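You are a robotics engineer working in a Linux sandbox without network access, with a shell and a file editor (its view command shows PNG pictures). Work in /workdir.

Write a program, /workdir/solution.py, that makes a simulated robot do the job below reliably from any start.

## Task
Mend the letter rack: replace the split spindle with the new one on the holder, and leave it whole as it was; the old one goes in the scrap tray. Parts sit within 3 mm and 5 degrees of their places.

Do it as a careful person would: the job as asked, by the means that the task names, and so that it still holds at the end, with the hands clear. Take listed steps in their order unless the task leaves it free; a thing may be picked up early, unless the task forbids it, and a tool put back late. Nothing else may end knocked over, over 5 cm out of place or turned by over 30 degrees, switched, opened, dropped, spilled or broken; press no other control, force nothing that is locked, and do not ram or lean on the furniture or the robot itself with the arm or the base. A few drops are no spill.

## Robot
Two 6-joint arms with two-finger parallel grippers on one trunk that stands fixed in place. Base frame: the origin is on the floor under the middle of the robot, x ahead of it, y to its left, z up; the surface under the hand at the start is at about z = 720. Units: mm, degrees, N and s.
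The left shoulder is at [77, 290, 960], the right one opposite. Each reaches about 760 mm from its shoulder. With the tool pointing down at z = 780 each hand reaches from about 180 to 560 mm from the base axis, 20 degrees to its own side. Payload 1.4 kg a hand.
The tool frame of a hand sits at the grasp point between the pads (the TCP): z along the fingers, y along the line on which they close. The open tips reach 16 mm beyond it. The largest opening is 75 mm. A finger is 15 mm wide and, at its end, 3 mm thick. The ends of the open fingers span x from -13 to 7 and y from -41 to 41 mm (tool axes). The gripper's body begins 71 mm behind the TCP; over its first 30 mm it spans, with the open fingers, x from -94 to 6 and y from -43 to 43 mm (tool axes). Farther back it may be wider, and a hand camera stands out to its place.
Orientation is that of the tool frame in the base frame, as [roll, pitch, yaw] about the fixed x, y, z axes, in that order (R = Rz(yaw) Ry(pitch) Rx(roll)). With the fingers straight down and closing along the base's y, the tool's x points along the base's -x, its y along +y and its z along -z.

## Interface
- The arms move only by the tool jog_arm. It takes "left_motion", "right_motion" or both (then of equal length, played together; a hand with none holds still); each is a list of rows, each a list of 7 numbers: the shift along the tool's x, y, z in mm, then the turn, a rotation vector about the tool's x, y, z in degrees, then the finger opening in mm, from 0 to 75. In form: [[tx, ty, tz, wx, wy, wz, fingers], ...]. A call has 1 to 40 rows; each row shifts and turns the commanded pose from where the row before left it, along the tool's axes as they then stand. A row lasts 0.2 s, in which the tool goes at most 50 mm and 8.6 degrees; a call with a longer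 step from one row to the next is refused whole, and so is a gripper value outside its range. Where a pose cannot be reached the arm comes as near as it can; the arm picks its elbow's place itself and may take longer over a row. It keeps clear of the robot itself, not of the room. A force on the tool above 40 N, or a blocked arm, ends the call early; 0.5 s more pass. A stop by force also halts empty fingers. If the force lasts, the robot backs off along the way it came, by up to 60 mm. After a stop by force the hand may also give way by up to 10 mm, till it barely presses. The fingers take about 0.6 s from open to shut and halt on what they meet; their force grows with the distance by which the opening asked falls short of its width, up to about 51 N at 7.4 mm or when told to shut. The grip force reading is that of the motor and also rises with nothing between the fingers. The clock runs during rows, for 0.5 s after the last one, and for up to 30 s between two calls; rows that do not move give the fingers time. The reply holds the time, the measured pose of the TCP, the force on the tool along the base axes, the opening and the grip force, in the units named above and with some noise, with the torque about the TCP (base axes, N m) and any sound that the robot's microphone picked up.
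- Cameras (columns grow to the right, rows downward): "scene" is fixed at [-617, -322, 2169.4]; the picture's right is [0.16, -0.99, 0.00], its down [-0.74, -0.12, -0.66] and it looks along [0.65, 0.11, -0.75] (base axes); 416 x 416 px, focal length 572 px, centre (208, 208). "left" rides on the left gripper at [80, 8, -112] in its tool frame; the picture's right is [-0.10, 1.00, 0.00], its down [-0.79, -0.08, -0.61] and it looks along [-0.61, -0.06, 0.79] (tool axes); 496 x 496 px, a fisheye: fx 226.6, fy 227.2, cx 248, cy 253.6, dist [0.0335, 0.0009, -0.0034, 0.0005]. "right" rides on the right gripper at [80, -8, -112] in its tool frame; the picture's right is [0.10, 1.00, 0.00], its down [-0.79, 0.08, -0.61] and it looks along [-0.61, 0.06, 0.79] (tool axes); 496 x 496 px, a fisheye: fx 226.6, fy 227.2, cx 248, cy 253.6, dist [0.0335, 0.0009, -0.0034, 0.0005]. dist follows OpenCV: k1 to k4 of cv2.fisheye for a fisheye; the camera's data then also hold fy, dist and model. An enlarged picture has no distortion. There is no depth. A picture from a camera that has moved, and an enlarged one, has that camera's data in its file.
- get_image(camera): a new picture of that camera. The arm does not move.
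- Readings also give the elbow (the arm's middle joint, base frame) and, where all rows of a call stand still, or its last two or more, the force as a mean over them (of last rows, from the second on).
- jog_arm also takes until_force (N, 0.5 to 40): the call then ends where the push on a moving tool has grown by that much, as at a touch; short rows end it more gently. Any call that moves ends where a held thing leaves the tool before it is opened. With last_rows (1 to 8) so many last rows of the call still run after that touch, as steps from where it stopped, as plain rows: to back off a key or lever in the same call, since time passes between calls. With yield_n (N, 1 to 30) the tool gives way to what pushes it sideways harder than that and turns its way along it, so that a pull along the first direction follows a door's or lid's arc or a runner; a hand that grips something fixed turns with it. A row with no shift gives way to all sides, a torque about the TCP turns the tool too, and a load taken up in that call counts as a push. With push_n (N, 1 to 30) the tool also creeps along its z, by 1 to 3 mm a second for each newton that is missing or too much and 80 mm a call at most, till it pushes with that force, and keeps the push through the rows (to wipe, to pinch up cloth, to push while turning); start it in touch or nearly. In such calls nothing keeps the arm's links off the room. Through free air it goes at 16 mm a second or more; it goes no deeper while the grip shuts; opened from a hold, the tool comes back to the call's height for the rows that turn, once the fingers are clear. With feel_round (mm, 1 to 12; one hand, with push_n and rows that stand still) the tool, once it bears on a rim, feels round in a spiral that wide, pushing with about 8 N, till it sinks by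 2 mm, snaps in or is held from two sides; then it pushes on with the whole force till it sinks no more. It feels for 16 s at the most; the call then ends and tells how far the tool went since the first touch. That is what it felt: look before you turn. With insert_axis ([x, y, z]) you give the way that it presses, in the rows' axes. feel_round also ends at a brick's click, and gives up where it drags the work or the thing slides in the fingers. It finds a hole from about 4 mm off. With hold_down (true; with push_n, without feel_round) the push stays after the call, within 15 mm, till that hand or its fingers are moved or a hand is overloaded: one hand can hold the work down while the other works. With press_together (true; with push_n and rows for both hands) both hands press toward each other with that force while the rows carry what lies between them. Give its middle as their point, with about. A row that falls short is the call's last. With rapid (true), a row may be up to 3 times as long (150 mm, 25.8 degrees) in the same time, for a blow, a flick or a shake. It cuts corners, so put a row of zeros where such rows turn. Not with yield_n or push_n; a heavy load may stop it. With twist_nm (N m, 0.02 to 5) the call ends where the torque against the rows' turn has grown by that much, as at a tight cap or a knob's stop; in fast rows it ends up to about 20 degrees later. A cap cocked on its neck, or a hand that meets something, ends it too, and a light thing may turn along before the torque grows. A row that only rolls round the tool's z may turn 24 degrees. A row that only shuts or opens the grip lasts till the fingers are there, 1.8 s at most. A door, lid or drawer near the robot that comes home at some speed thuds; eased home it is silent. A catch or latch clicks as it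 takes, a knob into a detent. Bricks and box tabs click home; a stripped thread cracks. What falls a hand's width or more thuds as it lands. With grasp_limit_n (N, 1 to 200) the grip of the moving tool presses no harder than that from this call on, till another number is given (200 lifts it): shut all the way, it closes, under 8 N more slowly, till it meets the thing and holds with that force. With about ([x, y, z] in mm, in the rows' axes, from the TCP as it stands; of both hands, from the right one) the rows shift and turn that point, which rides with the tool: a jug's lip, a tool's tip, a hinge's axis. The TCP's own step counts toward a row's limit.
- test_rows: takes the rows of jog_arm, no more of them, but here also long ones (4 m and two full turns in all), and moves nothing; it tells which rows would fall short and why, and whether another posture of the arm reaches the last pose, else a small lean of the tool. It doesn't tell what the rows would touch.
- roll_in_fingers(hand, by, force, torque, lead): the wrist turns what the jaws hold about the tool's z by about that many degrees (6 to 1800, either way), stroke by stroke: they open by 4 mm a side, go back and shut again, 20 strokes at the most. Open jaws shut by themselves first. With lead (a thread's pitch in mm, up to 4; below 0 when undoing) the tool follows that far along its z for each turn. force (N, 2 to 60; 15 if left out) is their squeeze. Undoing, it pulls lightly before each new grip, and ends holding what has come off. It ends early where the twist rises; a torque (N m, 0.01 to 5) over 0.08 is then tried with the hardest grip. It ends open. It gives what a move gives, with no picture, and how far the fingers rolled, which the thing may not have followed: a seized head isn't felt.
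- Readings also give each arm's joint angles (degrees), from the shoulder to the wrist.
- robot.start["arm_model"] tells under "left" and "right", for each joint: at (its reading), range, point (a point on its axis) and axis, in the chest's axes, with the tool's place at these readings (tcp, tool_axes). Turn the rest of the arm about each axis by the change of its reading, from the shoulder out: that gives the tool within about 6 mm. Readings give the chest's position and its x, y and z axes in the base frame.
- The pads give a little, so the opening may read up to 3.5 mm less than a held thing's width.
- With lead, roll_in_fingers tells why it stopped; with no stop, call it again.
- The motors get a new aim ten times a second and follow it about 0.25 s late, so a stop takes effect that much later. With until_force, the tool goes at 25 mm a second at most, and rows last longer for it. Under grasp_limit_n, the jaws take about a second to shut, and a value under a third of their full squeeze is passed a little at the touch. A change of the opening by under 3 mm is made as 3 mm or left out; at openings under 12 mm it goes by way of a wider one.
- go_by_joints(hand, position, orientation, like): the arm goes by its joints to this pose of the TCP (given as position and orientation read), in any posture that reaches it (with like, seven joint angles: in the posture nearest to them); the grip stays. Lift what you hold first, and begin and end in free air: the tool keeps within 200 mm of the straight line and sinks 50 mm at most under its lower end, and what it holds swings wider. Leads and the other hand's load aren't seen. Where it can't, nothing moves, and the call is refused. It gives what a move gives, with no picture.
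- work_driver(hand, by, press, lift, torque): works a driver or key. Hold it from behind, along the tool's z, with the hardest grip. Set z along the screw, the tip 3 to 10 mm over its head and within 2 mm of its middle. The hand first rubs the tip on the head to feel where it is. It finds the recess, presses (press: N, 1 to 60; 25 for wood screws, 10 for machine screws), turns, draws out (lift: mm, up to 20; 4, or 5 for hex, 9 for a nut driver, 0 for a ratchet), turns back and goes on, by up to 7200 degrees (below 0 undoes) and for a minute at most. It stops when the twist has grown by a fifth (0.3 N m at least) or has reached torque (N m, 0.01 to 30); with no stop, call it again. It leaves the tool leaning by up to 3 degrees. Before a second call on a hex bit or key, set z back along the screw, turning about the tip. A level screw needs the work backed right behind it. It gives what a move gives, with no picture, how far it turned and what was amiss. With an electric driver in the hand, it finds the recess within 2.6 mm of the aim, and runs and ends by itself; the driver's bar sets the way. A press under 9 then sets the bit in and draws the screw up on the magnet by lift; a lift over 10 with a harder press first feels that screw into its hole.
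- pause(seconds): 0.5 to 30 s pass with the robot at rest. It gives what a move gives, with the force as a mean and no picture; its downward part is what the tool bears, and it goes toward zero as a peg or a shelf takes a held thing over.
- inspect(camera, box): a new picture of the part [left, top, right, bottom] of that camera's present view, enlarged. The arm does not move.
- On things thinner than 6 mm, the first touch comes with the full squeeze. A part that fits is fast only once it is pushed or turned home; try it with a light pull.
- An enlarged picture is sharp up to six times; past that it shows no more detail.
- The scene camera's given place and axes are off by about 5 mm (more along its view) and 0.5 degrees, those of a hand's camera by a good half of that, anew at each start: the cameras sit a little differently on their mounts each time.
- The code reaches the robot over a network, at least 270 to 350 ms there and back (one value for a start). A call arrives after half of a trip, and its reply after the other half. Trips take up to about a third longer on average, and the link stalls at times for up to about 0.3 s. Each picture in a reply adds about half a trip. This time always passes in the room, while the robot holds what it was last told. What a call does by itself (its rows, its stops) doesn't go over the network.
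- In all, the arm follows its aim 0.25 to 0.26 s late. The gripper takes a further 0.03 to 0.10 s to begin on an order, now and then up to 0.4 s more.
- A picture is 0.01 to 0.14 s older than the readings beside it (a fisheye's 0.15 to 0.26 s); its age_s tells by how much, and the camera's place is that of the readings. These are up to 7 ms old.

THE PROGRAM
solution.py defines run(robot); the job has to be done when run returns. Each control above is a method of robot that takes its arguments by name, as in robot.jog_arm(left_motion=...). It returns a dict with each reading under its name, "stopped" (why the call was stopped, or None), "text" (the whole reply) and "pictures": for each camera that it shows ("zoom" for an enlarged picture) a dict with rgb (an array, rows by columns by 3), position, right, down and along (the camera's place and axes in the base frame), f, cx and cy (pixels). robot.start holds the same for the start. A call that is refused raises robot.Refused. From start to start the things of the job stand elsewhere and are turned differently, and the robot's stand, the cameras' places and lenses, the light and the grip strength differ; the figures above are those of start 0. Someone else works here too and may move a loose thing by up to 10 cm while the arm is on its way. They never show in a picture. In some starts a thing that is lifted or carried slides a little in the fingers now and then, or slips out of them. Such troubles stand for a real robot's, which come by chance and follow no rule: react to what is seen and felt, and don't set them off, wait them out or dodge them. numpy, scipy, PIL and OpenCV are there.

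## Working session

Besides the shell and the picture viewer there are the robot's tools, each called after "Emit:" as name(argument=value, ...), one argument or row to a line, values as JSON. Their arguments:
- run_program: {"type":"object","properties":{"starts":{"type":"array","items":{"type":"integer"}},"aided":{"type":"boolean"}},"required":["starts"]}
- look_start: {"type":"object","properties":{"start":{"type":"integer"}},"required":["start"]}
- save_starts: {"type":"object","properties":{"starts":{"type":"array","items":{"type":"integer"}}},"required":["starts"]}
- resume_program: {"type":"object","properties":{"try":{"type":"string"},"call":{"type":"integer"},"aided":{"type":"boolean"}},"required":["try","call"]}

Start 0 reads:
clock: 0.0
left_position: [310.8, 121.0, 991.9]
left_orientation: [-179.8, 0.0, 179.9]
left_wrist_force: [0.4, -0.7, 0.7]
left_moment: [-0.01, -0.01, 0.03]
left_finger_gap: 75.0
left_finger_force: 0.0
left_joint angles: [31.2, 16.0, 0.0, 83.6, 80.3, 89.8, 31.0]
left_elbow: [139.0, 252.1, 1214.0]
right_position: [303.6, -137.1, 1006.2]
right_orientation: [179.8, -0.3, -179.8]
right_wrist_force: [0.2, 0.0, -0.1]
right_moment: [0.01, 0.0, 0.0]
right_finger_gap: 75.0
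right_finger_force: 0.0
right_joint angles: [29.4, 13.3, 0.0, 83.8, 83.0, 89.7, 29.2]
right_elbow: [130.1, -260.1, 1217.1]
chest position: [0.1, 0.1, 960.0]
chest axes: [[1.0, 0.0, 0.0], [0.0, 1.0, 0.0], [0.0, 0.0, 1.0]]
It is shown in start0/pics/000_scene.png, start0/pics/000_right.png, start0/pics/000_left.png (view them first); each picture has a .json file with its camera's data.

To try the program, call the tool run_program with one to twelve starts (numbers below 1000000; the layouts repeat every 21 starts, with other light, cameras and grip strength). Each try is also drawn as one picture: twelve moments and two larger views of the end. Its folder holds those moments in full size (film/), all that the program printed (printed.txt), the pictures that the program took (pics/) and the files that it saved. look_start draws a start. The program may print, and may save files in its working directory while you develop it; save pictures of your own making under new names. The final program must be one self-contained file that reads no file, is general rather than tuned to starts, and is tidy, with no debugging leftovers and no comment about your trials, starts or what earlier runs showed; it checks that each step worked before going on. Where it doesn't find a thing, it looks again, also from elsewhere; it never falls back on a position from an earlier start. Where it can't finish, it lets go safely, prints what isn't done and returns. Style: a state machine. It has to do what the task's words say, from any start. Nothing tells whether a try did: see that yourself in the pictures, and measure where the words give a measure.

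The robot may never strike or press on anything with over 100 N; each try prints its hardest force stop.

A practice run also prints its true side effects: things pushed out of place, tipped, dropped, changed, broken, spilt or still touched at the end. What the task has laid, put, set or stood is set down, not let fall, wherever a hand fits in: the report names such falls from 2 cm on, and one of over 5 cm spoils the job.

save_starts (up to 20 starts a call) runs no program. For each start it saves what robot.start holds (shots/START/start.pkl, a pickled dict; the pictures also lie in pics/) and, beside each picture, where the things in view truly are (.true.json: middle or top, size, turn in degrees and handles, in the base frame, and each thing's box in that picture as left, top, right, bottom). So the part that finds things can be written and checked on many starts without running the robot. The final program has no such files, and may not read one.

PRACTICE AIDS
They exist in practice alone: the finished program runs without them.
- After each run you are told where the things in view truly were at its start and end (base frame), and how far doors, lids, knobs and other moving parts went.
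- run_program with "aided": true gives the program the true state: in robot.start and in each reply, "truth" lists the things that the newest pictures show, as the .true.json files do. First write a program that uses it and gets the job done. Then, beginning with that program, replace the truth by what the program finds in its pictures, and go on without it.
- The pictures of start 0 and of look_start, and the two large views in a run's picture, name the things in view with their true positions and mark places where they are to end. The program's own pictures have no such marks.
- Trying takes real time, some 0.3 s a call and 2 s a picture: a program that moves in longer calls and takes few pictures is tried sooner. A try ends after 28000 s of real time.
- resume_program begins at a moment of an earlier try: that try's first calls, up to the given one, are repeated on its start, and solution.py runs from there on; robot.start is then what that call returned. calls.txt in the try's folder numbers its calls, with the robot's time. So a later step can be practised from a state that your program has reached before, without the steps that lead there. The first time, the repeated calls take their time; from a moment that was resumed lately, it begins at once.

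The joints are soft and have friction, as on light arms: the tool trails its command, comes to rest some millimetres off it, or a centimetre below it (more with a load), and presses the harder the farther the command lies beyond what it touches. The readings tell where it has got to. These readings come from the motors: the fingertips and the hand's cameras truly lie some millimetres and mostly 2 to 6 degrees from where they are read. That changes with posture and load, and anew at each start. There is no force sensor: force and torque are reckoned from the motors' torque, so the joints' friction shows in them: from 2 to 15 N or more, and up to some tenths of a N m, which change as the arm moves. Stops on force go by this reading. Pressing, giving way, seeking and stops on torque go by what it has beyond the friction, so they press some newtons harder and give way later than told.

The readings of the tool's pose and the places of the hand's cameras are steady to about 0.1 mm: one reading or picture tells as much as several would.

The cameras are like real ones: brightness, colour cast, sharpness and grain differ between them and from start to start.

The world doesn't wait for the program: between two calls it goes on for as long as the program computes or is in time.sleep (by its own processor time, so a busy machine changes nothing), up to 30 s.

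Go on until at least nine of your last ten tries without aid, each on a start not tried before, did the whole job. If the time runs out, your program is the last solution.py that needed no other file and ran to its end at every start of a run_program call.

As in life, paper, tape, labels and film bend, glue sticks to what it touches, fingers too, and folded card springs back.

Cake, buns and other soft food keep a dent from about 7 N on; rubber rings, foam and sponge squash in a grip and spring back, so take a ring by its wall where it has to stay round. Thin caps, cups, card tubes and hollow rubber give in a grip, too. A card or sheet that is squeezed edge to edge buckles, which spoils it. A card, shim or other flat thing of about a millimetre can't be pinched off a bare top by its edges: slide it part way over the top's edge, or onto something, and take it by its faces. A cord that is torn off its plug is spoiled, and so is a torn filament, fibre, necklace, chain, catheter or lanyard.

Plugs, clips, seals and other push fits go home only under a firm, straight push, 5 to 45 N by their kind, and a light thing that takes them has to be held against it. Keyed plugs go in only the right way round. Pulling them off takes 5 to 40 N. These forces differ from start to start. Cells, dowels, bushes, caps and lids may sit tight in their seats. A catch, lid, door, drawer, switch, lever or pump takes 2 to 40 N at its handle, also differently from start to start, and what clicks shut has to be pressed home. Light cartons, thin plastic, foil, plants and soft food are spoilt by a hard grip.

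```bash
cd /workdir; ls -laR . | head -50; for f in start0/pics/*.json; do echo $f; cat $f; echo; done; nproc; free -g; python3 -V; pip list 2>/dev/null
```

```text
.:
total 16
drwxr-xr-x  4 agent agent 4096 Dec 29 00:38 .
drwxr-xr-x 22 root  root  4096 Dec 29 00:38 ..
drwxr-xr-x  2 agent agent 4096 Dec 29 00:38 pics
drwxr-xr-x  3 agent agent 4096 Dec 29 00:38 start0

./pics:
total 8
drwxr-xr-x 2 agent agent 4096 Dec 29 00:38 .
drwxr-xr-x 4 agent agent 4096 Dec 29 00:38 ..

./start0:
total 12
drwxr-xr-x 3 agent agent 4096 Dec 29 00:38 .
drwxr-xr-x 4 agent agent 4096 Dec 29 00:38 ..
drwxr-xr-x 2 agent agent 4096 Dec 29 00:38 pics

./start0/pics:
total 1056
drwxr-xr-x 2 agent agent   4096 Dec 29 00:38 .
drwxr-xr-x 3 agent agent   4096 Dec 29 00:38 ..
-rw-r--r-- 1 agent agent    272 Jan  1  1970 000_left.json
-rw-r--r-- 1 agent agent 379987 Jan  1  1970 000_left.png
-rw-r--r-- 1 agent agent    272 Jan  1  1970 000_right.json
-rw-r--r-- 1 agent agent 354905 Jan  1  1970 000_right.png
-rw-r--r-- 1 agent agent    196 Jan  1  1970 000_scene.json
-rw-r--r-- 1 agent agent 322307 Jan  1  1970 000_scene.png
start0/pics/000_left.json
{"position": [231.5, 129.6, 1103.4], "right": [0.0996, 0.995, -0.0048], "down": [0.7872, -0.0758, 0.612], "along": [0.6086, -0.0647, -0.7908], "f": 226.6, "cx": 248.0, "cy": 253.6, "fy": 227.2, "dist": [0.0335, 0.0009, -0.0034, 0.0005], "model": "fisheye", "age_s": 0.162}
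start0/pics/000_right.json
{"position": [223.9, -146.0, 1117.7], "right": [-0.101, 0.9949, 0.0027], "down": [0.7895, 0.0785, 0.6087], "along": [0.6054, 0.0637, -0.7934], "f": 226.6, "cx": 248.0, "cy": 253.6, "fy": 227.2, "dist": [0.0335, 0.0009, -0.0034, 0.0005], "model": "fisheye", "age_s": 0.199}
start0/pics/000_scene.json
{"position": [-617.0, -322.0, 2169.4], "right": [0.1648, -0.9863, 0.0], "down": [-0.7436, -0.1242, -0.657], "along": [0.648, 0.1083, -0.7539], "f": 571.5, "cx": 208.0, "cy": 208.0, "age_s": 0.025}
2
               total        used        free      shared  buff/cache   available
Mem:               3           0           3           0           0           3
Swap:              0           0           0
Python 3.13.15
```

View /workdir/start0/pics/000_scene.png

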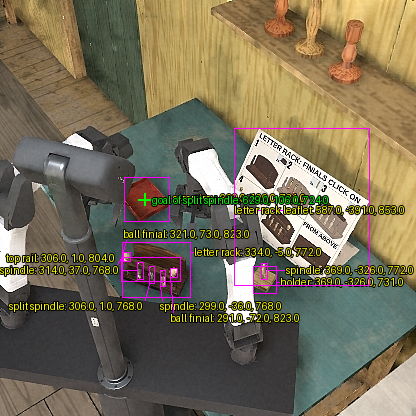

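View /workdir/start0/pics/000_right.png

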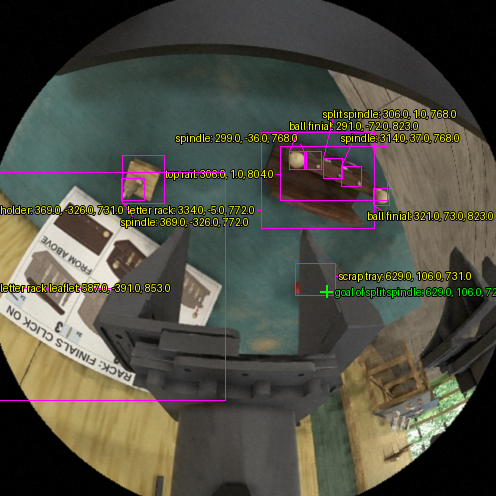

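View /workdir/start0/pics/000_left.png

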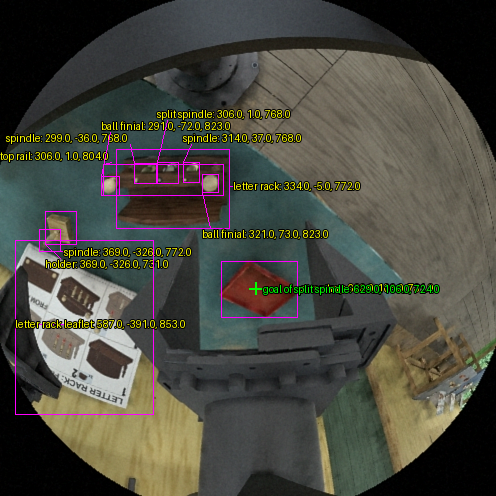

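Emit:
save_starts(
  starts=[0,1,2,3,4,5,6,7,8,9,10,11,12,13,14,15,16,17,18,19],
)

```text
shots/0: start.pkl, pics/000_scene.true.json, pics/000_right.true.json, pics/000_left.true.json
shots/1: start.pkl, pics/000_scene.true.json, pics/000_right.true.json, pics/000_left.true.json
shots/2: start.pkl, pics/000_scene.true.json, pics/000_right.true.json, pics/000_left.true.json
shots/3: start.pkl, pics/000_scene.true.json, pics/000_right.true.json, pics/000_left.true.json
shots/4: start.pkl, pics/000_scene.true.json, pics/000_right.true.json, pics/000_left.true.json
shots/5: start.pkl, pics/000_scene.true.json, pics/000_right.true.json, pics/000_left.true.json
shots/6: start.pkl, pics/000_scene.true.json, pics/000_right.true.json, pics/000_left.true.json
shots/7: start.pkl, pics/000_scene.true.json, pics/000_right.true.json, pics/000_left.true.json
shots/8: start.pkl, pics/000_scene.true.json, pics/000_right.true.json, pics/000_left.true.json
shots/9: start.pkl, pics/000_scene.true.json, pics/000_right.true.json, pics/000_left.true.json
shots/10: start.pkl, pics/000_scene.true.json, pics/000_right.true.json, pics/000_left.true.json
shots/11: start.pkl, pics/000_scene.true.json, pics/000_right.true.json, pics/000_left.true.json
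shots/12: start.pkl, pics/000_scene.true.json, pics/000_right.true.json, pics/000_left.true.json
shots/13: start.pkl, pics/000_scene.true.json, pics/000_right.true.json, pics/000_left.true.json
shots/14: start.pkl, pics/000_scene.true.json, pics/000_right.true.json, pics/000_left.true.json
shots/15: start.pkl, pics/000_scene.true.json, pics/000_right.true.json, pics/000_left.true.json
shots/16: start.pkl, pics/000_scene.true.json, pics/000_right.true.json, pics/000_left.true.json
shots/17: start.pkl, pics/000_scene.true.json, pics/000_right.true.json, pics/000_left.true.json
shots/18: start.pkl, pics/000_scene.true.json, pics/000_right.true.json, pics/000_left.true.json
shots/19: start.pkl, pics/000_scene.true.json, pics/000_right.true.json, pics/000_left.true.json
```

Emit:
look_start(
  start=1,
)

```text
clock: 0.0
left_position: [272.2, 30.0, 996.6]
left_orientation: [180.0, 0.4, 179.8]
left_wrist_force: [0.3, 1.4, -0.1]
left_moment: [-0.02, 0.02, -0.01]
left_finger_gap: 75.1
left_finger_force: 0.1
left_joint angles: [46.6, 22.5, 0.0, 73.7, 83.5, 90.3, 46.4]
left_elbow: [143.0, 211.9, 1204.0]
right_position: [318.9, -232.4, 999.0]
right_orientation: [179.7, -0.1, 179.9]
right_wrist_force: [-0.8, -0.8, -0.6]
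right_moment: [-0.04, -0.02, 0.01]
right_finger_gap: 75.1
right_finger_force: 0.1
right_joint angles: [12.4, 8.5, 0.0, 91.2, 80.4, 89.7, 12.4]
right_elbow: [116.9, -286.9, 1221.0]
chest position: [0.1, 0.0, 959.8]
chest axes: [[1.0, -0.0002, 0.0], [0.0002, 1.0, 0.0], [0.0, 0.0, 1.0]]
pictures: runs/002_start1/pics/000_scene.png, runs/002_start1/pics/000_right.png, runs/002_start1/pics/000_left.png
```

```bash
cd /workdir; ls shots/0 shots/0/pics; python3 -c "
import json
print(json.dumps(json.load(open('shots/0/pics/000_scene.true.json'))))
import pickle
s=pickle.load(open('shots/0/start.pkl','rb'))
for k,v in s.items():
    if k=='pictures':
        for c,p in v.items(): print(c,{a:(b if a!='rgb' else b.shape) for a,b in p.items()})
    else: print(k,v)
"; python3 -c "
import numpy,scipy,cv2,PIL;print(numpy.__version__,scipy.__version__,cv2.__version__,PIL.__version__)"; which gcc g++ cc; python3 -c "import torch"; python3 -c "import matplotlib"; python3 -c "import sklearn"
```

```text
shots/0:
pics
start.pkl

shots/0/pics:
000_left.json
000_left.png
000_left.true.json
000_right.json
000_right.png
000_right.true.json
000_scene.json
000_scene.png
000_scene.true.json
{"time_s": 0.0, "things": [{"name": "letter rack", "centre": [334.0, -5.0, 772.0], "size": [185.0, 88.0, 104.0], "yaw": -102.0, "tilt": 0, "foot_top_z": [720.0, 824.0], "box": [122, 242, 190, 297]}, {"name": "spindle", "centre": [314.0, 37.0, 768.0], "size": [14.0, 14.0, 84.0], "yaw": -102.0, "tilt": 0, "foot_top_z": [726.0, 810.0], "box": [137, 262, 143, 279]}, {"name": "spindle", "centre": [369.0, -326.0, 772.0], "size": [14.0, 14.0, 84.0], "yaw": -113.0, "tilt": 0, "foot_top_z": [730.0, 814.0], "box": [261, 263, 267, 279]}, {"name": "spindle", "centre": [299.0, -36.0, 768.0], "size": [14.0, 14.0, 84.0],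 "yaw": -102.0, "tilt": 0, "foot_top_z": [726.0, 810.0], "box": [160, 270, 165, 286]}, {"name": "top rail", "centre": [306.0, 1.0, 804.0], "size": [178.0, 20.0, 12.0], "yaw": -102.0, "tilt": 0, "foot_top_z": [798.0, 810.0], "box": [121, 257, 180, 281]}, {"name": "ball finial", "centre": [321.0, 73.0, 823.0], "size": [21.0, 21.0, 26.0], "yaw": -102.0, "tilt": 0, "foot_top_z": [811.0, 836.0], "box": [123, 252, 130, 261]}, {"name": "ball finial", "centre": [291.0, -72.0, 823.0], "size": [21.0, 21.0, 26.0], "yaw": -102.0, "tilt": 0, "foot_top_z": [811.0, 836.0], "box": [170, 268, 177, 277]}, {"name": "split spindle", "centre": [306.0, 1.0, 768.0], "size": [14.0, 14.0, 84.0], "yaw": -102.0, "tilt": 0, "foot_top_z": [726.0, 810.0], "box": [149, 266, 154, 283]}, {"name": "tray", "top": [629.0, 106.0, 724.0], "size": [144.0, 114.0], "yaw": -135.0}, {"name": "holder", "centre": [369.0, -326.0, 731.0], "size": [60.0, 60.0, 22.0], "yaw": -113.0, "tilt": 0, "foot_top_z": [720.0, 742.0], "box": [253, 266, 276, 293]}, {"name": "scrap tray", "centre": [629.0, 106.0, 731.0], "size": [150.0, 120.0, 22.0], "yaw": -135.0, "tilt": 0, "foot_top_z": [720.0, 742.0], "box": [124, 177, 169, 221]}, {"name": "letter rack leaflet", "centre": [587.0, -391.0, 853.0], "size": [420.0, 193.0, 265.0], "yaw": -127.0, "tilt": 0, "foot_top_z": [720.0, 985.0], "box": [234, 128, 369, 285]}]}
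stopped None
text clock: 0.0
left_position: [310.8, 121.0, 991.9]
left_orientation: [-179.8, 0.0, 179.9]
left_wrist_force: [0.4, -0.7, 0.7]
left_moment: [-0.01, -0.01, 0.03]
left_finger_gap: 75.0
left_finger_force: 0.0
left_joint angles: [31.2, 16.0, 0.0, 83.6, 80.3, 89.8, 31.0]
left_elbow: [139.0, 252.1, 1214.0]
right_position: [303.6, -137.1, 1006.2]
right_orientation: [179.8, -0.3, -179.8]
right_wrist_force: [0.2, 0.0, -0.1]
right_moment: [0.01, 0.0, 0.0]
right_finger_gap: 75.0
right_finger_force: 0.0
right_joint angles: [29.4, 13.3, 0.0, 83.8, 83.0, 89.7, 29.2]
right_elbow: [130.1, -260.1, 1217.1]
chest position: [0.1, 0.1, 960.0]
chest axes: [[1.0, 0.0, 0.0], [0.0, 1.0, 0.0], [0.0, 0.0, 1.0]]
clock 0.0
left_position [310.8, 121.0, 991.9]
left_orientation [-179.8, 0.0, 179.9]
left_wrist_force [0.4, -0.7, 0.7]
left_moment [-0.01, -0.01, 0.03]
left_finger_gap 75.0
left_finger_force 0.0
left_joint angles [31.2, 16.0, 0.0, 83.6, 80.3, 89.8, 31.0]
left_elbow [139.0, 252.1, 1214.0]
right_position [303.6, -137.1, 1006.2]
right_orientation [179.8, -0.3, -179.8]
right_wrist_force [0.2, 0.0, -0.1]
right_moment [0.01, 0.0, 0.0]
right_finger_gap 75.0
right_finger_force 0.0
right_joint angles [29.4, 13.3, 0.0, 83.8, 83.0, 89.7, 29.2]
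right_elbow [130.1, -260.1, 1217.1]
chest position [0.1, 0.1, 960.0]
chest axes [[1.0, 0.0, 0.0], [0.0, 1.0, 0.0], [0.0, 0.0, 1.0]]
scene {'position': array([-617. , -322. , 2169.4]), 'right': array([ 0.1648, -0.9863,  0.    ]), 'down': array([-0.7436, -0.1242, -0.657 ]), 'along': array([ 0.648 ,  0.1083, -0.7539]), 'f': 571.5, 'cx': 208.0, 'cy': 208.0, 'age_s': 0.025, 'rgb': (416, 416, 3)}
right {'position': array([ 223.9, -146. , 1117.7]), 'right': array([-0.101 ,  0.9949,  0.0027]), 'down': array([0.7895, 0.0785, 0.6087]), 'along': array([ 0.6054,  0.0637, -0.7934]), 'f': 226.6, 'cx': 248.0, 'cy': 253.6, 'fy': 227.2, 'dist': array([ 0.0335,  0.0009, -0.0034,  0.0005]), 'model': 'fisheye', 'age_s': 0.199, 'rgb': (496, 496, 3)}
left {'position': array([ 231.5,  129.6, 1103.4]), 'right': array([ 0.0996,  0.995 , -0.0048]), 'down': array([ 0.7872, -0.0758,  0.612 ]), 'along': array([ 0.6086, -0.0647, -0.7908]), 'f': 226.6, 'cx': 248.0, 'cy': 253.6, 'fy': 227.2, 'dist': array([ 0.0335,  0.0009, -0.0034,  0.0005]), 'model': 'fisheye', 'age_s': 0.162, 'rgb': (496, 496, 3)}
arm_model {'left': {'at': [31.16, 16.03, 0.0, 83.6, 80.28, 89.76, 31.02], 'range': [[-148.0, 173.0], [-88.0, 118.0], [0.0, 0.0], [2.0, 175.0], [-88.0, 88.0], [2.0, 178.0], [-118.0, 118.0]], 'point': [[60.0, 300.0, -40.9], [77.1, 289.6, 0.0], [77.1, 289.6, 0.0], [139.5, 251.9, 253.7], [354.8, 121.7, 271.9], [388.7, 101.3, 198.0], [354.8, 121.6, 162.6]], 'axis': [[0.0, 0.0, -1.0], [0.5174, 0.8557, 0.0], [0.0, 0.0, 0.0], [0.5174, 0.8557, 0.0], [0.5174, 0.8557, 0.0], [0.8557, -0.5174, 0.0016], [0.0008, 0.0044, 1.0]], 'slides': [False, False, False, False, False, False, False], 'tcp': [310.7, 121.1, 31.7], 'tool_axes': [[-1.0, 0.0025, 0.0008], [0.0025, 1.0, -0.0044], [-0.0008, -0.0044, -1.0]]}, 'right': {'at':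 [29.39, 13.25, 0.0, 83.85, 83.04, 89.72, 29.23], 'range': [[-148.0, 173.0], [-88.0, 118.0], [0.0, 0.0], [2.0, 175.0], [-88.0, 88.0], [2.0, 178.0], [-118.0, 118.0]], 'point': [[60.0, -300.0, -40.9], [77.4, -290.2, 0.0], [77.4, -290.2, 0.0], [130.1, -260.5, 257.0], [348.4, -137.5, 286.2], [382.7, -118.2, 212.1], [348.1, -137.5, 176.9]], 'axis': [[0.0, 0.0, 1.0], [-0.4908, 0.8713, 0.0], [0.0, 0.0, 0.0], [-0.4908, 0.8713, 0.0], [-0.4908, 0.8713, 0.0], [-0.8713, -0.4908, 0.0024], [-0.0045, 0.003, -1.0]], 'slides': [False, False, False, False, False, False, False], 'tcp': [303.5, -137.2, 46.1], 'tool_axes': [[-1.0, -0.0028, 0.0045], [-0.0028, 1.0, 0.003], [-0.0045, 0.003, -1.0]]}}
2.3.5 1.16.1 4.12.0 12.3.0which: no gcc in (/usr/local/sbin:/usr/local/bin:/usr/sbin:/usr/bin:/sbin:/bin)
which: no g++ in (/usr/local/sbin:/usr/local/bin:/usr/sbin:/usr/bin:/sbin:/bin)
which: no cc in (/usr/local/sbin:/usr/local/bin:/usr/sbin:/usr/bin:/sbin:/bin)
Traceback (most recent call last):
  File "<string>", line 1, in <module>
    import torch
ModuleNotFoundError: No module named 'torch'
Traceback (most recent call last):
  File "<string>", line 1, in <module>
    import matplotlib
ModuleNotFoundError: No module named 'matplotlib'
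Traceback (most recent call last):
  File "<string>", line 1, in <module>
    import sklearn
ModuleNotFoundError: No module named 'sklearn'
```

View /workdir/runs/002_start1/pics/000_scene.png

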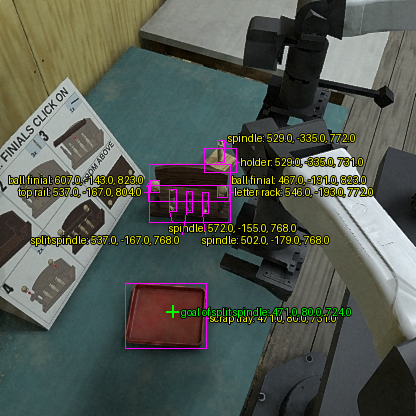

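Emit:
save_starts(
  starts=[20,21,22,23,24,25,26,27,28,29,30,31,32,33,34,35,36,37,38,39],
)

```text
shots/20: start.pkl, pics/000_scene.true.json, pics/000_right.true.json, pics/000_left.true.json
shots/21: start.pkl, pics/000_scene.true.json, pics/000_right.true.json, pics/000_left.true.json
shots/22: start.pkl, pics/000_scene.true.json, pics/000_right.true.json, pics/000_left.true.json
shots/23: start.pkl, pics/000_scene.true.json, pics/000_right.true.json, pics/000_left.true.json
shots/24: start.pkl, pics/000_scene.true.json, pics/000_right.true.json, pics/000_left.true.json
shots/25: start.pkl, pics/000_scene.true.json, pics/000_right.true.json, pics/000_left.true.json
shots/26: start.pkl, pics/000_scene.true.json, pics/000_right.true.json, pics/000_left.true.json
shots/27: start.pkl, pics/000_scene.true.json, pics/000_right.true.json, pics/000_left.true.json
shots/28: start.pkl, pics/000_scene.true.json, pics/000_right.true.json, pics/000_left.true.json
shots/29: start.pkl, pics/000_scene.true.json, pics/000_right.true.json, pics/000_left.true.json
shots/30: start.pkl, pics/000_scene.true.json, pics/000_right.true.json, pics/000_left.true.json
shots/31: start.pkl, pics/000_scene.true.json, pics/000_right.true.json, pics/000_left.true.json
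shots/32: start.pkl, pics/000_scene.true.json, pics/000_right.true.json, pics/000_left.true.json
shots/33: start.pkl, pics/000_scene.true.json, pics/000_right.true.json, pics/000_left.true.json
shots/34: start.pkl, pics/000_scene.true.json, pics/000_right.true.json, pics/000_left.true.json
shots/35: start.pkl, pics/000_scene.true.json, pics/000_right.true.json, pics/000_left.true.json
shots/36: start.pkl, pics/000_scene.true.json, pics/000_right.true.json, pics/000_left.true.json
shots/37: start.pkl, pics/000_scene.true.json, pics/000_right.true.json, pics/000_left.true.json
shots/38: start.pkl, pics/000_scene.true.json, pics/000_right.true.json, pics/000_left.true.json
shots/39: start.pkl, pics/000_scene.true.json, pics/000_right.true.json, pics/000_left.true.json
```

```bash
cd /workdir; mkdir -p dev view; cat > dev/tab.py <<'E'
import json,pickle,numpy as np,cv2,sys
for i in range(int(sys.argv[1]),int(sys.argv[2])):
    th={}
    for c in ['scene','left','right']:
        for t in json.load(open(f'shots/{i}/pics/000_{c}.true.json'))['things']:
            th[(t['name'],tuple(t.get('centre',t.get('top'))))]=t
    s=pickle.load(open(f'shots/{i}/start.pkl','rb'))
    print('---',i,'cam',s['pictures']['scene']['position'],s['pictures']['scene']['f'],s['pictures']['scene']['rgb'].shape,'L',s['left_position'],'R',s['right_position'],s['chest position'],s['pictures']['left']['rgb'].shape,s['pictures']['left']['f'])
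    for k,t in sorted(th.items()):
        if k[0] in('tray',):continue
        print('   ',k[0],k[1],t['size'],t['yaw'],t.get('foot_top_z'))
E
python3 dev/tab.py 0 21
```

```text
--- 0 cam [-617.  -322.  2169.4] 571.5 (416, 416, 3) L [310.8, 121.0, 991.9] R [303.6, -137.1, 1006.2] [0.1, 0.1, 960.0] (496, 496, 3) 226.6
    ball finial (291.0, -72.0, 823.0) [21.0, 21.0, 26.0] -102.0 [811.0, 836.0]
    ball finial (321.0, 73.0, 823.0) [21.0, 21.0, 26.0] -102.0 [811.0, 836.0]
    holder (369.0, -326.0, 731.0) [60.0, 60.0, 22.0] -113.0 [720.0, 742.0]
    letter rack (334.0, -5.0, 772.0) [185.0, 88.0, 104.0] -102.0 [720.0, 824.0]
    letter rack leaflet (587.0, -391.0, 853.0) [420.0, 193.0, 265.0] -127.0 [720.0, 985.0]
    scrap tray (629.0, 106.0, 731.0) [150.0, 120.0, 22.0] -135.0 [720.0, 742.0]
    spindle (299.0, -36.0, 768.0) [14.0, 14.0, 84.0] -102.0 [726.0, 810.0]
    spindle (314.0, 37.0, 768.0) [14.0, 14.0, 84.0] -102.0 [726.0, 810.0]
    spindle (369.0, -326.0, 772.0) [14.0, 14.0, 84.0] -113.0 [730.0, 814.0]
    split spindle (306.0, 1.0, 768.0) [14.0, 14.0, 84.0] -102.0 [726.0, 810.0]
    top rail (306.0, 1.0, 804.0) [178.0, 20.0, 12.0] -102.0 [798.0, 810.0]
--- 1 cam [ 277.1  340.  1567.8] 424.7 (416, 416, 3) L [272.2, 30.0, 996.6] R [318.9, -232.4, 999.0] [0.1, 0.0, 959.8] (496, 496, 3) 226.6
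    ball finial (467.0, -191.0, 823.0) [21.0, 21.0, 26.0] -161.0 [811.0, 836.0]
    ball finial (607.0, -143.0, 823.0) [21.0, 21.0, 26.0] -161.0 [811.0, 836.0]
    holder (529.0, -335.0, 731.0) [60.0, 60.0, 22.0] -103.0 [720.0, 742.0]
    letter rack (546.0, -193.0, 772.0) [185.0, 88.0, 104.0] -161.0 [720.0, 824.0]
    scrap tray (471.0, 80.0, 731.0) [150.0, 120.0, 22.0] -161.0 [720.0, 742.0]
    spindle (502.0, -179.0, 768.0) [14.0, 14.0, 84.0] -161.0 [726.0, 810.0]
    spindle (529.0, -335.0, 772.0) [14.0, 14.0, 84.0] -103.0 [730.0, 814.0]
    spindle (572.0, -155.0, 768.0) [14.0, 14.0, 84.0] -161.0 [726.0, 810.0]
    split spindle (537.0, -167.0, 768.0) [14.0, 14.0, 84.0] -161.0 [726.0, 810.0]
    top rail (537.0, -167.0, 804.0) [178.0, 20.0, 12.0] -161.0 [798.0, 810.0]
--- 2 cam [ 515.3 -567.8 1504.2] 450.7 (416, 416, 3) L [255.6, 93.0, 1023.4] R [314.7, -108.9, 963.5] [0.1, -0.1, 959.9] (496, 496, 3) 226.6
    ball finial (327.0, 24.0, 823.0) [21.0, 21.0, 26.0] -47.0 [811.0, 836.0]
    ball finial (428.0, -84.0, 823.0) [21.0, 21.0, 26.0] -47.0 [811.0, 836.0]
    holder (603.0, -70.0, 731.0) [60.0, 60.0, 22.0] -6.0 [720.0, 742.0]
    letter rack (398.0, -11.0, 772.0) [185.0, 88.0, 104.0] -47.0 [720.0, 824.0]
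    scrap tray (520.0, 165.0, 731.0) [150.0, 120.0, 22.0] -16.0 [720.0, 742.0]
    spindle (353.0, -3.0, 768.0) [14.0, 14.0, 84.0] -47.0 [726.0, 810.0]
    spindle (403.0, -57.0, 768.0) [14.0, 14.0, 84.0] -47.0 [726.0, 810.0]
    spindle (603.0, -70.0, 772.0) [14.0, 14.0, 84.0] -6.0 [730.0, 814.0]
    split spindle (378.0, -30.0, 768.0) [14.0, 14.0, 84.0] -47.0 [726.0, 810.0]
    top rail (378.0, -30.0, 804.0) [178.0, 20.0, 12.0] -47.0 [798.0, 810.0]
--- 3 cam [ 845.8 -662.6 1806.2] 562.8 (416, 416, 3) L [301.2, 147.1, 1001.4] R [347.0, -191.4, 962.7] [0.1, 0.0, 959.8] (496, 496, 3) 226.6
    ball finial (440.0, 61.0, 823.0) [21.0, 21.0, 26.0] -78.0 [811.0, 836.0]
    ball finial (471.0, -84.0, 823.0) [21.0, 21.0, 26.0] -78.0 [811.0, 836.0]
    holder (596.0, -152.0, 731.0) [60.0, 60.0, 22.0] -25.0 [720.0, 742.0]
    letter rack (483.0, -5.0, 772.0) [185.0, 88.0, 104.0] -78.0 [720.0, 824.0]
    scrap tray (389.0, 205.0, 731.0) [150.0, 120.0, 22.0] -45.0 [720.0, 742.0]
    spindle (448.0, 25.0, 768.0) [14.0, 14.0, 84.0] -78.0 [726.0, 810.0]
    spindle (464.0, -47.0, 768.0) [14.0, 14.0, 84.0] -78.0 [726.0, 810.0]
    spindle (596.0, -152.0, 772.0) [14.0, 14.0, 84.0] -25.0 [730.0, 814.0]
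    split spindle (456.0, -11.0, 768.0) [14.0, 14.0, 84.0] -78.0 [726.0, 810.0]
    top rail (456.0, -11.0, 804.0) [178.0, 20.0, 12.0] -78.0 [798.0, 810.0]
--- 4 cam [ 545.5 -725.8 1338.6] 440.5 (416, 416, 3) L [258.5, 91.5, 1021.8] R [337.7, -204.0, 963.2] [0.0, 0.1, 960.1] (496, 496, 3) 226.6
    ball finial (377.0, -60.0, 823.0) [21.0, 21.0, 26.0] -48.0 [811.0, 836.0]
    ball finial (476.0, -169.0, 823.0) [21.0, 21.0, 26.0] -48.0 [811.0, 836.0]
    letter rack (447.0, -96.0, 772.0) [185.0, 88.0, 104.0] -48.0 [720.0, 824.0]
    scrap tray (348.0, 181.0, 731.0) [150.0, 120.0, 22.0] -161.0 [720.0, 742.0]
    spindle (402.0, -87.0, 768.0) [14.0, 14.0, 84.0] -48.0 [726.0, 810.0]
    spindle (451.0, -142.0, 768.0) [14.0, 14.0, 84.0] -48.0 [726.0, 810.0]
    spindle (660.0, 28.0, 772.0) [14.0, 14.0, 84.0] -18.0 [730.0, 814.0]
    split spindle (426.0, -114.0, 768.0) [14.0, 14.0, 84.0] -48.0 [726.0, 810.0]
    top rail (426.0, -114.0, 804.0) [178.0, 20.0, 12.0] -48.0 [798.0, 810.0]
--- 5 cam [ 645.9  632.  1456.4] 426.7 (416, 416, 3) L [316.8, 108.3, 963.7] R [299.9, -147.2, 963.5] [-0.0, -0.0, 960.0] (496, 496, 3) 226.6
    ball finial (379.0, 14.0, 823.0) [21.0, 21.0, 26.0] 149.0 [811.0, 836.0]
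    ball finial (505.0, -64.0, 823.0) [21.0, 21.0, 26.0] 149.0 [811.0, 836.0]
    holder (434.0, -308.0, 731.0) [60.0, 60.0, 22.0] -144.0 [720.0, 742.0]
    letter rack (427.0, -49.0, 772.0) [185.0, 88.0, 104.0] 149.0 [720.0, 824.0]
    letter rack leaflet (709.0, -170.0, 853.0) [420.0, 193.0, 265.0] -133.0 [720.0, 985.0]
    scrap tray (629.0, 106.0, 731.0) [150.0, 120.0, 22.0] -135.0 [720.0, 742.0]
    spindle (410.0, -6.0, 768.0) [14.0, 14.0, 84.0] 149.0 [726.0, 810.0]
    spindle (434.0, -308.0, 772.0) [14.0, 14.0, 84.0] -144.0 [730.0, 814.0]
    spindle (473.0, -44.0, 768.0) [14.0, 14.0, 84.0] 149.0 [726.0, 810.0]
    split spindle (442.0, -25.0, 768.0) [14.0, 14.0, 84.0] 149.0 [726.0, 810.0]
    top rail (442.0, -25.0, 804.0) [178.0, 20.0, 12.0] 149.0 [798.0, 810.0]
--- 6 cam [ 251.6  630.5 1429.1] 488.8 (416, 416, 3) L [288.9, 167.3, 1017.4] R [258.7, -84.4, 991.3] [0.2, -0.1, 960.0] (496, 496, 3) 226.6
    ball finial (513.0, 128.0, 823.0) [21.0, 21.0, 26.0] -86.0 [811.0, 836.0]
    ball finial (522.0, -20.0, 823.0) [21.0, 21.0, 26.0] -86.0 [811.0, 836.0]
    holder (538.0, -253.0, 731.0) [60.0, 60.0, 22.0] -67.0 [720.0, 742.0]
    letter rack (545.0, 55.0, 772.0) [185.0, 88.0, 104.0] -86.0 [720.0, 824.0]
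    scrap tray (570.0, 270.0, 731.0) [150.0, 120.0, 22.0] -90.0 [720.0, 742.0]
    spindle (515.0, 91.0, 768.0) [14.0, 14.0, 84.0] -86.0 [726.0, 810.0]
    spindle (520.0, 17.0, 768.0) [14.0, 14.0, 84.0] -86.0 [726.0, 810.0]
    spindle (538.0, -253.0, 772.0) [14.0, 14.0, 84.0] -67.0 [730.0, 814.0]
    split spindle (517.0, 54.0, 768.0) [14.0, 14.0, 84.0] -86.0 [726.0, 810.0]
    top rail (517.0, 54.0, 804.0) [178.0, 20.0, 12.0] -86.0 [798.0, 810.0]
--- 7 cam [ 383.6 -576.9 1406.3] 431.8 (416, 416, 3) L [300.2, 146.4, 964.0] R [305.8, -134.2, 963.9] [0.1, -0.0, 959.9] (496, 496, 3) 226.6
    ball finial (497.0, -54.0, 823.0) [21.0, 21.0, 26.0] -91.0 [811.0, 836.0]
    ball finial (499.0, 94.0, 823.0) [21.0, 21.0, 26.0] -91.0 [811.0, 836.0]
    holder (534.0, -156.0, 731.0) [60.0, 60.0, 22.0] -81.0 [720.0, 742.0]
    letter rack (526.0, 20.0, 772.0) [185.0, 88.0, 104.0] -91.0 [720.0, 824.0]
    scrap tray (520.0, 320.0, 731.0) [150.0, 120.0, 22.0] -90.0 [720.0, 742.0]
    spindle (498.0, -17.0, 768.0) [14.0, 14.0, 84.0] -91.0 [726.0, 810.0]
    spindle (499.0, 57.0, 768.0) [14.0, 14.0, 84.0] -91.0 [726.0, 810.0]
    spindle (534.0, -156.0, 772.0) [14.0, 14.0, 84.0] -81.0 [730.0, 814.0]
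    split spindle (498.0, 20.0, 768.0) [14.0, 14.0, 84.0] -91.0 [726.0, 810.0]
    top rail (498.0, 20.0, 804.0) [178.0, 20.0, 12.0] -91.0 [798.0, 810.0]
--- 8 cam [ 451.3 -580.1 1492.3] 430.3 (416, 416, 3) L [301.6, 142.7, 995.6] R [255.6, -95.0, 1008.3] [0.3, -0.0, 959.9] (496, 496, 3) 226.6
    ball finial (347.0, -45.0, 823.0) [21.0, 21.0, 26.0] -119.0 [811.0, 836.0]
    ball finial (419.0, 84.0, 823.0) [21.0, 21.0, 26.0] -119.0 [811.0, 836.0]
    holder (573.0, -139.0, 731.0) [60.0, 60.0, 22.0] -61.0 [720.0, 742.0]
    letter rack (408.0, 6.0, 772.0) [185.0, 88.0, 104.0] -119.0 [720.0, 824.0]
    letter rack leaflet (657.0, 304.0, 853.0) [420.0, 193.0, 265.0] -48.0 [720.0, 985.0]
    scrap tray (318.0, 205.0, 731.0) [150.0, 120.0, 22.0] -45.0 [720.0, 742.0]
    spindle (365.0, -13.0, 768.0) [14.0, 14.0, 84.0] -119.0 [726.0, 810.0]
    spindle (401.0, 52.0, 768.0) [14.0, 14.0, 84.0] -119.0 [726.0, 810.0]
    spindle (573.0, -139.0, 772.0) [14.0, 14.0, 84.0] -61.0 [730.0, 814.0]
    split spindle (383.0, 19.0, 768.0) [14.0, 14.0, 84.0] -119.0 [726.0, 810.0]
    top rail (383.0, 19.0, 804.0) [178.0, 20.0, 12.0] -119.0 [798.0, 810.0]
--- 9 cam [1272.2 -738.7 1254.9] 571.5 (416, 416, 3) L [289.1, 164.3, 987.6] R [316.6, -106.9, 963.6] [-0.0, 0.1, 960.1] (496, 496, 3) 226.6
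    ball finial (377.0, 57.0, 823.0) [21.0, 21.0, 26.0] -67.0 [811.0, 836.0]
    ball finial (435.0, -79.0, 823.0) [21.0, 21.0, 26.0] -67.0 [811.0, 836.0]
    holder (627.0, -73.0, 731.0) [60.0, 60.0, 22.0] -43.0 [720.0, 742.0]
    letter rack (432.0, 0.0, 772.0) [185.0, 88.0, 104.0] -67.0 [720.0, 824.0]
    letter rack leaflet (685.0, 239.0, 853.0) [420.0, 193.0, 265.0] -29.0 [720.0, 985.0]
    scrap tray (344.0, 218.0, 731.0) [150.0, 120.0, 22.0] -134.0 [720.0, 742.0]
    spindle (391.0, 23.0, 768.0) [14.0, 14.0, 84.0] -67.0 [726.0, 810.0]
    spindle (420.0, -45.0, 768.0) [14.0, 14.0, 84.0] -67.0 [726.0, 810.0]
    spindle (627.0, -73.0, 772.0) [14.0, 14.0, 84.0] -43.0 [730.0, 814.0]
    split spindle (406.0, -11.0, 768.0) [14.0, 14.0, 84.0] -67.0 [726.0, 810.0]
    top rail (406.0, -11.0, 804.0) [178.0, 20.0, 12.0] -67.0 [798.0, 810.0]
--- 10 cam [ 268.4 -865.8 1823.6] 571.5 (416, 416, 3) L [350.3, 183.5, 963.4] R [268.1, -453.0, 991.0] [-0.1, 0.0, 959.9] (496, 496, 3) 226.6
    ball finial (408.0, 82.0, 823.0) [21.0, 21.0, 26.0] -83.0 [811.0, 836.0]
    ball finial (427.0, -65.0, 823.0) [21.0, 21.0, 26.0] -83.0 [811.0, 836.0]
    holder (596.0, -67.0, 731.0) [60.0, 60.0, 22.0] -69.0 [720.0, 742.0]
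    letter rack (445.0, 12.0, 772.0) [185.0, 88.0, 104.0] -83.0 [720.0, 824.0]
    letter rack leaflet (665.0, 224.0, 853.0) [420.0, 193.0, 265.0] -52.0 [720.0, 985.0]
    scrap tray (334.0, 221.0, 731.0) [150.0, 120.0, 22.0] 9.0 [720.0, 742.0]
    spindle (413.0, 46.0, 768.0) [14.0, 14.0, 84.0] -83.0 [726.0, 810.0]
    spindle (422.0, -28.0, 768.0) [14.0, 14.0, 84.0] -83.0 [726.0, 810.0]
    spindle (596.0, -67.0, 772.0) [14.0, 14.0, 84.0] -69.0 [730.0, 814.0]
    split spindle (417.0, 9.0, 768.0) [14.0, 14.0, 84.0] -83.0 [726.0, 810.0]
    top rail (417.0, 9.0, 804.0) [178.0, 20.0, 12.0] -83.0 [798.0, 810.0]
--- 11 cam [ 824.9 -671.8 1383.7] 342.6 (416, 416, 3) L [268.0, 56.6, 964.4] R [242.0, -485.7, 962.7] [0.2, 0.1, 959.8] (496, 496, 3) 226.6
    ball finial (387.0, -122.0, 823.0) [21.0, 21.0, 26.0] -15.0 [811.0, 836.0]
    ball finial (530.0, -161.0, 823.0) [21.0, 21.0, 26.0] -15.0 [811.0, 836.0]
    holder (626.0, 83.0, 731.0) [60.0, 60.0, 22.0] -22.0 [720.0, 742.0]
    letter rack (466.0, -115.0, 772.0) [185.0, 88.0, 104.0] -15.0 [720.0, 824.0]
    scrap tray (477.0, 164.0, 731.0) [150.0, 120.0, 22.0] -2.0 [720.0, 742.0]
    spindle (423.0, -132.0, 768.0) [14.0, 14.0, 84.0] -15.0 [726.0, 810.0]
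    spindle (494.0, -151.0, 768.0) [14.0, 14.0, 84.0] -15.0 [726.0, 810.0]
    spindle (626.0, 83.0, 772.0) [14.0, 14.0, 84.0] -22.0 [730.0, 814.0]
    split spindle (459.0, -142.0, 768.0) [14.0, 14.0, 84.0] -15.0 [726.0, 810.0]
    top rail (459.0, -142.0, 804.0) [178.0, 20.0, 12.0] -15.0 [798.0, 810.0]
--- 12 cam [ 402.4 -677.2 1447. ] 476.2 (416, 416, 3) L [311.3, 119.7, 963.9] R [301.4, -144.2, 986.5] [0.0, 0.0, 960.0] (496, 496, 3) 226.6
    ball finial (329.0, -54.0, 823.0) [21.0, 21.0, 26.0] -116.0 [811.0, 836.0]
    ball finial (394.0, 80.0, 823.0) [21.0, 21.0, 26.0] -116.0 [811.0, 836.0]
    holder (573.0, -110.0, 731.0) [60.0, 60.0, 22.0] -62.0 [720.0, 742.0]
    letter rack (387.0, 1.0, 772.0) [185.0, 88.0, 104.0] -116.0 [720.0, 824.0]
    letter rack leaflet (569.0, 350.0, 853.0) [420.0, 193.0, 265.0] -61.0 [720.0, 985.0]
    scrap tray (312.0, 196.0, 731.0) [150.0, 120.0, 22.0] 69.0 [720.0, 742.0]
    spindle (345.0, -20.0, 768.0) [14.0, 14.0, 84.0] -116.0 [726.0, 810.0]
    spindle (378.0, 46.0, 768.0) [14.0, 14.0, 84.0] -116.0 [726.0, 810.0]
    spindle (573.0, -110.0, 772.0) [14.0, 14.0, 84.0] -62.0 [730.0, 814.0]
    split spindle (362.0, 13.0, 768.0) [14.0, 14.0, 84.0] -116.0 [726.0, 810.0]
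    top rail (362.0, 13.0, 804.0) [178.0, 20.0, 12.0] -116.0 [798.0, 810.0]
--- 13 cam [ 630.3 -629.3 1410.5] 500.7 (416, 416, 3) L [304.5, 134.8, 963.9] R [305.3, -134.3, 963.6] [-0.1, 0.1, 960.1] (496, 496, 3) 226.6
    ball finial (421.0, 80.0, 823.0) [21.0, 21.0, 26.0] -85.0 [811.0, 836.0]
    ball finial (434.0, -67.0, 823.0) [21.0, 21.0, 26.0] -85.0 [811.0, 836.0]
    holder (622.0, -148.0, 731.0) [60.0, 60.0, 22.0] -22.0 [720.0, 742.0]
    letter rack (455.0, 9.0, 772.0) [185.0, 88.0, 104.0] -85.0 [720.0, 824.0]
    letter rack leaflet (581.0, 289.0, 853.0) [420.0, 193.0, 265.0] -29.0 [720.0, 985.0]
    scrap tray (318.0, 205.0, 731.0) [150.0, 120.0, 22.0] -45.0 [720.0, 742.0]
    spindle (424.0, 43.0, 768.0) [14.0, 14.0, 84.0] -85.0 [726.0, 810.0]
    spindle (430.0, -30.0, 768.0) [14.0, 14.0, 84.0] -85.0 [726.0, 810.0]
    spindle (622.0, -148.0, 772.0) [14.0, 14.0, 84.0] -22.0 [730.0, 814.0]
    split spindle (427.0, 6.0, 768.0) [14.0, 14.0, 84.0] -85.0 [726.0, 810.0]
    top rail (427.0, 6.0, 804.0) [178.0, 20.0, 12.0] -85.0 [798.0, 810.0]
--- 14 cam [ 657.8  583.2 1447.6] 440.2 (416, 416, 3) L [268.4, 49.5, 989.3] R [360.3, -253.4, 963.2] [-0.1, 0.1, 959.9] (496, 496, 3) 226.6
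    ball finial (453.0, 11.0, 823.0) [21.0, 21.0, 26.0] -73.0 [811.0, 836.0]
    ball finial (497.0, -131.0, 823.0) [21.0, 21.0, 26.0] -73.0 [811.0, 836.0]
    holder (503.0, -251.0, 731.0) [60.0, 60.0, 22.0] -147.0 [720.0, 742.0]
    letter rack (502.0, -52.0, 772.0) [185.0, 88.0, 104.0] -73.0 [720.0, 824.0]
    letter rack leaflet (784.0, -228.0, 853.0) [420.0, 193.0, 265.0] -132.0 [720.0, 985.0]
    spindle (464.0, -25.0, 768.0) [14.0, 14.0, 84.0] -73.0 [726.0, 810.0]
    spindle (486.0, -95.0, 768.0) [14.0, 14.0, 84.0] -73.0 [726.0, 810.0]
    spindle (503.0, -251.0, 772.0) [14.0, 14.0, 84.0] -147.0 [730.0, 814.0]
    split spindle (475.0, -60.0, 768.0) [14.0, 14.0, 84.0] -73.0 [726.0, 810.0]
    top rail (475.0, -60.0, 804.0) [178.0, 20.0, 12.0] -73.0 [798.0, 810.0]
--- 15 cam [-200.1 -124.8 1330.1] 550.9 (416, 416, 3) L [264.7, 65.3, 990.5] R [342.3, -196.5, 963.0] [-0.2, 0.0, 960.0] (496, 496, 3) 226.6
    ball finial (425.0, -6.0, 823.0) [21.0, 21.0, 26.0] 149.0 [811.0, 836.0]
    ball finial (551.0, -83.0, 823.0) [21.0, 21.0, 26.0] 149.0 [811.0, 836.0]
    holder (451.0, -281.0, 731.0) [60.0, 60.0, 22.0] -113.0 [720.0, 742.0]
    letter rack (473.0, -68.0, 772.0) [185.0, 88.0, 104.0] 149.0 [720.0, 824.0]
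    letter rack leaflet (708.0, -282.0, 853.0) [420.0, 193.0, 265.0] -137.0 [720.0, 985.0]
    scrap tray (629.0, 106.0, 731.0) [150.0, 120.0, 22.0] -135.0 [720.0, 742.0]
    spindle (451.0, -281.0, 772.0) [14.0, 14.0, 84.0] -113.0 [730.0, 814.0]
    spindle (456.0, -25.0, 768.0) [14.0, 14.0, 84.0] 149.0 [726.0, 810.0]
    spindle (519.0, -64.0, 768.0) [14.0, 14.0, 84.0] 149.0 [726.0, 810.0]
    split spindle (488.0, -44.0, 768.0) [14.0, 14.0, 84.0] 149.0 [726.0, 810.0]
    top rail (488.0, -44.0, 804.0) [178.0, 20.0, 12.0] 149.0 [798.0, 810.0]
--- 16 cam [ 209.1  456.  1556.4] 433.4 (416, 416, 3) L [273.0, 36.5, 963.9] R [330.9, -215.4, 963.5] [0.0, 0.1, 960.0] (496, 496, 3) 226.6
    ball finial (460.0, -46.0, 823.0) [21.0, 21.0, 26.0] -89.0 [811.0, 836.0]
    ball finial (462.0, -194.0, 823.0) [21.0, 21.0, 26.0] -89.0 [811.0, 836.0]
    holder (622.0, -127.0, 731.0) [60.0, 60.0, 22.0] -130.0 [720.0, 742.0]
    letter rack (489.0, -120.0, 772.0) [185.0, 88.0, 104.0] -89.0 [720.0, 824.0]
    scrap tray (558.0, 193.0, 731.0) [150.0, 120.0, 22.0] -158.0 [720.0, 742.0]
    spindle (461.0, -83.0, 768.0) [14.0, 14.0, 84.0] -89.0 [726.0, 810.0]
    spindle (462.0, -157.0, 768.0) [14.0, 14.0, 84.0] -89.0 [726.0, 810.0]
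    spindle (622.0, -127.0, 772.0) [14.0, 14.0, 84.0] -130.0 [730.0, 814.0]
    split spindle (461.0, -120.0, 768.0) [14.0, 14.0, 84.0] -89.0 [726.0, 810.0]
    top rail (461.0, -120.0, 804.0) [178.0, 20.0, 12.0] -89.0 [798.0, 810.0]
--- 17 cam [ 525.9  594.6 1486.3] 398.9 (416, 416, 3) L [279.8, 183.7, 1005.7] R [315.5, -111.0, 963.5] [0.2, 0.0, 960.1] (496, 496, 3) 226.6
    ball finial (468.0, 78.0, 823.0) [21.0, 21.0, 26.0] -121.0 [811.0, 836.0]
    ball finial (544.0, 205.0, 823.0) [21.0, 21.0, 26.0] -121.0 [811.0, 836.0]
    holder (520.0, -218.0, 731.0) [60.0, 60.0, 22.0] -169.0 [720.0, 742.0]
    letter rack (530.0, 128.0, 772.0) [185.0, 88.0, 104.0] -121.0 [720.0, 824.0]
    scrap tray (624.0, -56.0, 731.0) [150.0, 120.0, 22.0] 66.0 [720.0, 742.0]
    spindle (487.0, 110.0, 768.0) [14.0, 14.0, 84.0] -121.0 [726.0, 810.0]
    spindle (520.0, -218.0, 772.0) [14.0, 14.0, 84.0] -169.0 [730.0, 814.0]
    spindle (525.0, 174.0, 768.0) [14.0, 14.0, 84.0] -121.0 [726.0, 810.0]
    split spindle (506.0, 142.0, 768.0) [14.0, 14.0, 84.0] -121.0 [726.0, 810.0]
    top rail (506.0, 142.0, 804.0) [178.0, 20.0, 12.0] -121.0 [798.0, 810.0]
--- 18 cam [ 189.3  562.4 1677.7] 571.5 (416, 416, 3) L [234.9, 492.3, 1007.7] R [316.0, -110.7, 963.3] [0.0, -0.2, 959.9] (496, 496, 3) 226.6
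    ball finial (468.0, 103.0, 823.0) [21.0, 21.0, 26.0] -98.0 [811.0, 836.0]
    ball finial (489.0, 250.0, 823.0) [21.0, 21.0, 26.0] -98.0 [811.0, 836.0]
    holder (649.0, -179.0, 731.0) [60.0, 60.0, 22.0] -115.0 [720.0, 742.0]
    letter rack (506.0, 172.0, 772.0) [185.0, 88.0, 104.0] -98.0 [720.0, 824.0]
    spindle (473.0, 140.0, 768.0) [14.0, 14.0, 84.0] -98.0 [726.0, 810.0]
    spindle (484.0, 213.0, 768.0) [14.0, 14.0, 84.0] -98.0 [726.0, 810.0]
    spindle (649.0, -179.0, 772.0) [14.0, 14.0, 84.0] -115.0 [730.0, 814.0]
    split spindle (479.0, 176.0, 768.0) [14.0, 14.0, 84.0] -98.0 [726.0, 810.0]
    top rail (479.0, 176.0, 804.0) [178.0, 20.0, 12.0] -98.0 [798.0, 810.0]
--- 19 cam [-253.7  112.3 1364.2] 454.7 (416, 416, 3) L [303.6, 136.7, 1014.0] R [323.9, -82.9, 962.7] [0.2, 0.0, 960.0] (496, 496, 3) 226.6
    ball finial (366.0, 23.0, 823.0) [21.0, 21.0, 26.0] 4.0 [811.0, 836.0]
    ball finial (514.0, 32.0, 823.0) [21.0, 21.0, 26.0] 4.0 [811.0, 836.0]
    holder (577.0, -191.0, 731.0) [60.0, 60.0, 22.0] -54.0 [720.0, 742.0]
    letter rack (438.0, 56.0, 772.0) [185.0, 88.0, 104.0] 4.0 [720.0, 824.0]
    letter rack leaflet (698.0, 182.0, 853.0) [420.0, 193.0, 265.0] -54.0 [720.0, 985.0]
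    scrap tray (318.0, 205.0, 731.0) [150.0, 120.0, 22.0] -45.0 [720.0, 742.0]
    spindle (403.0, 25.0, 768.0) [14.0, 14.0, 84.0] 4.0 [726.0, 810.0]
    spindle (477.0, 30.0, 768.0) [14.0, 14.0, 84.0] 4.0 [726.0, 810.0]
    spindle (577.0, -191.0, 772.0) [14.0, 14.0, 84.0] -54.0 [730.0, 814.0]
    split spindle (440.0, 28.0, 768.0) [14.0, 14.0, 84.0] 4.0 [726.0, 810.0]
    top rail (440.0, 28.0, 804.0) [178.0, 20.0, 12.0] 4.0 [798.0, 810.0]
--- 20 cam [ 258.3 -461.4 1370.7] 456.8 (416, 416, 3) L [353.6, 270.6, 963.7] R [272.5, -25.3, 987.3] [-0.2, 0.0, 959.9] (496, 496, 3) 226.6
    ball finial (468.0, 85.0, 823.0) [21.0, 21.0, 26.0] -98.0 [811.0, 836.0]
    ball finial (489.0, 231.0, 823.0) [21.0, 21.0, 26.0] -98.0 [811.0, 836.0]
    holder (619.0, -71.0, 731.0) [60.0, 60.0, 22.0] -79.0 [720.0, 742.0]
    letter rack (506.0, 154.0, 772.0) [185.0, 88.0, 104.0] -98.0 [720.0, 824.0]
    scrap tray (520.0, 370.0, 731.0) [150.0, 120.0, 22.0] -90.0 [720.0, 742.0]
    spindle (473.0, 121.0, 768.0) [14.0, 14.0, 84.0] -98.0 [726.0, 810.0]
    spindle (484.0, 194.0, 768.0) [14.0, 14.0, 84.0] -98.0 [726.0, 810.0]
    spindle (619.0, -71.0, 772.0) [14.0, 14.0, 84.0] -79.0 [730.0, 814.0]
    split spindle (478.0, 158.0, 768.0) [14.0, 14.0, 84.0] -98.0 [726.0, 810.0]
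    top rail (478.0, 158.0, 804.0) [178.0, 20.0, 12.0] -98.0 [798.0, 810.0]
```

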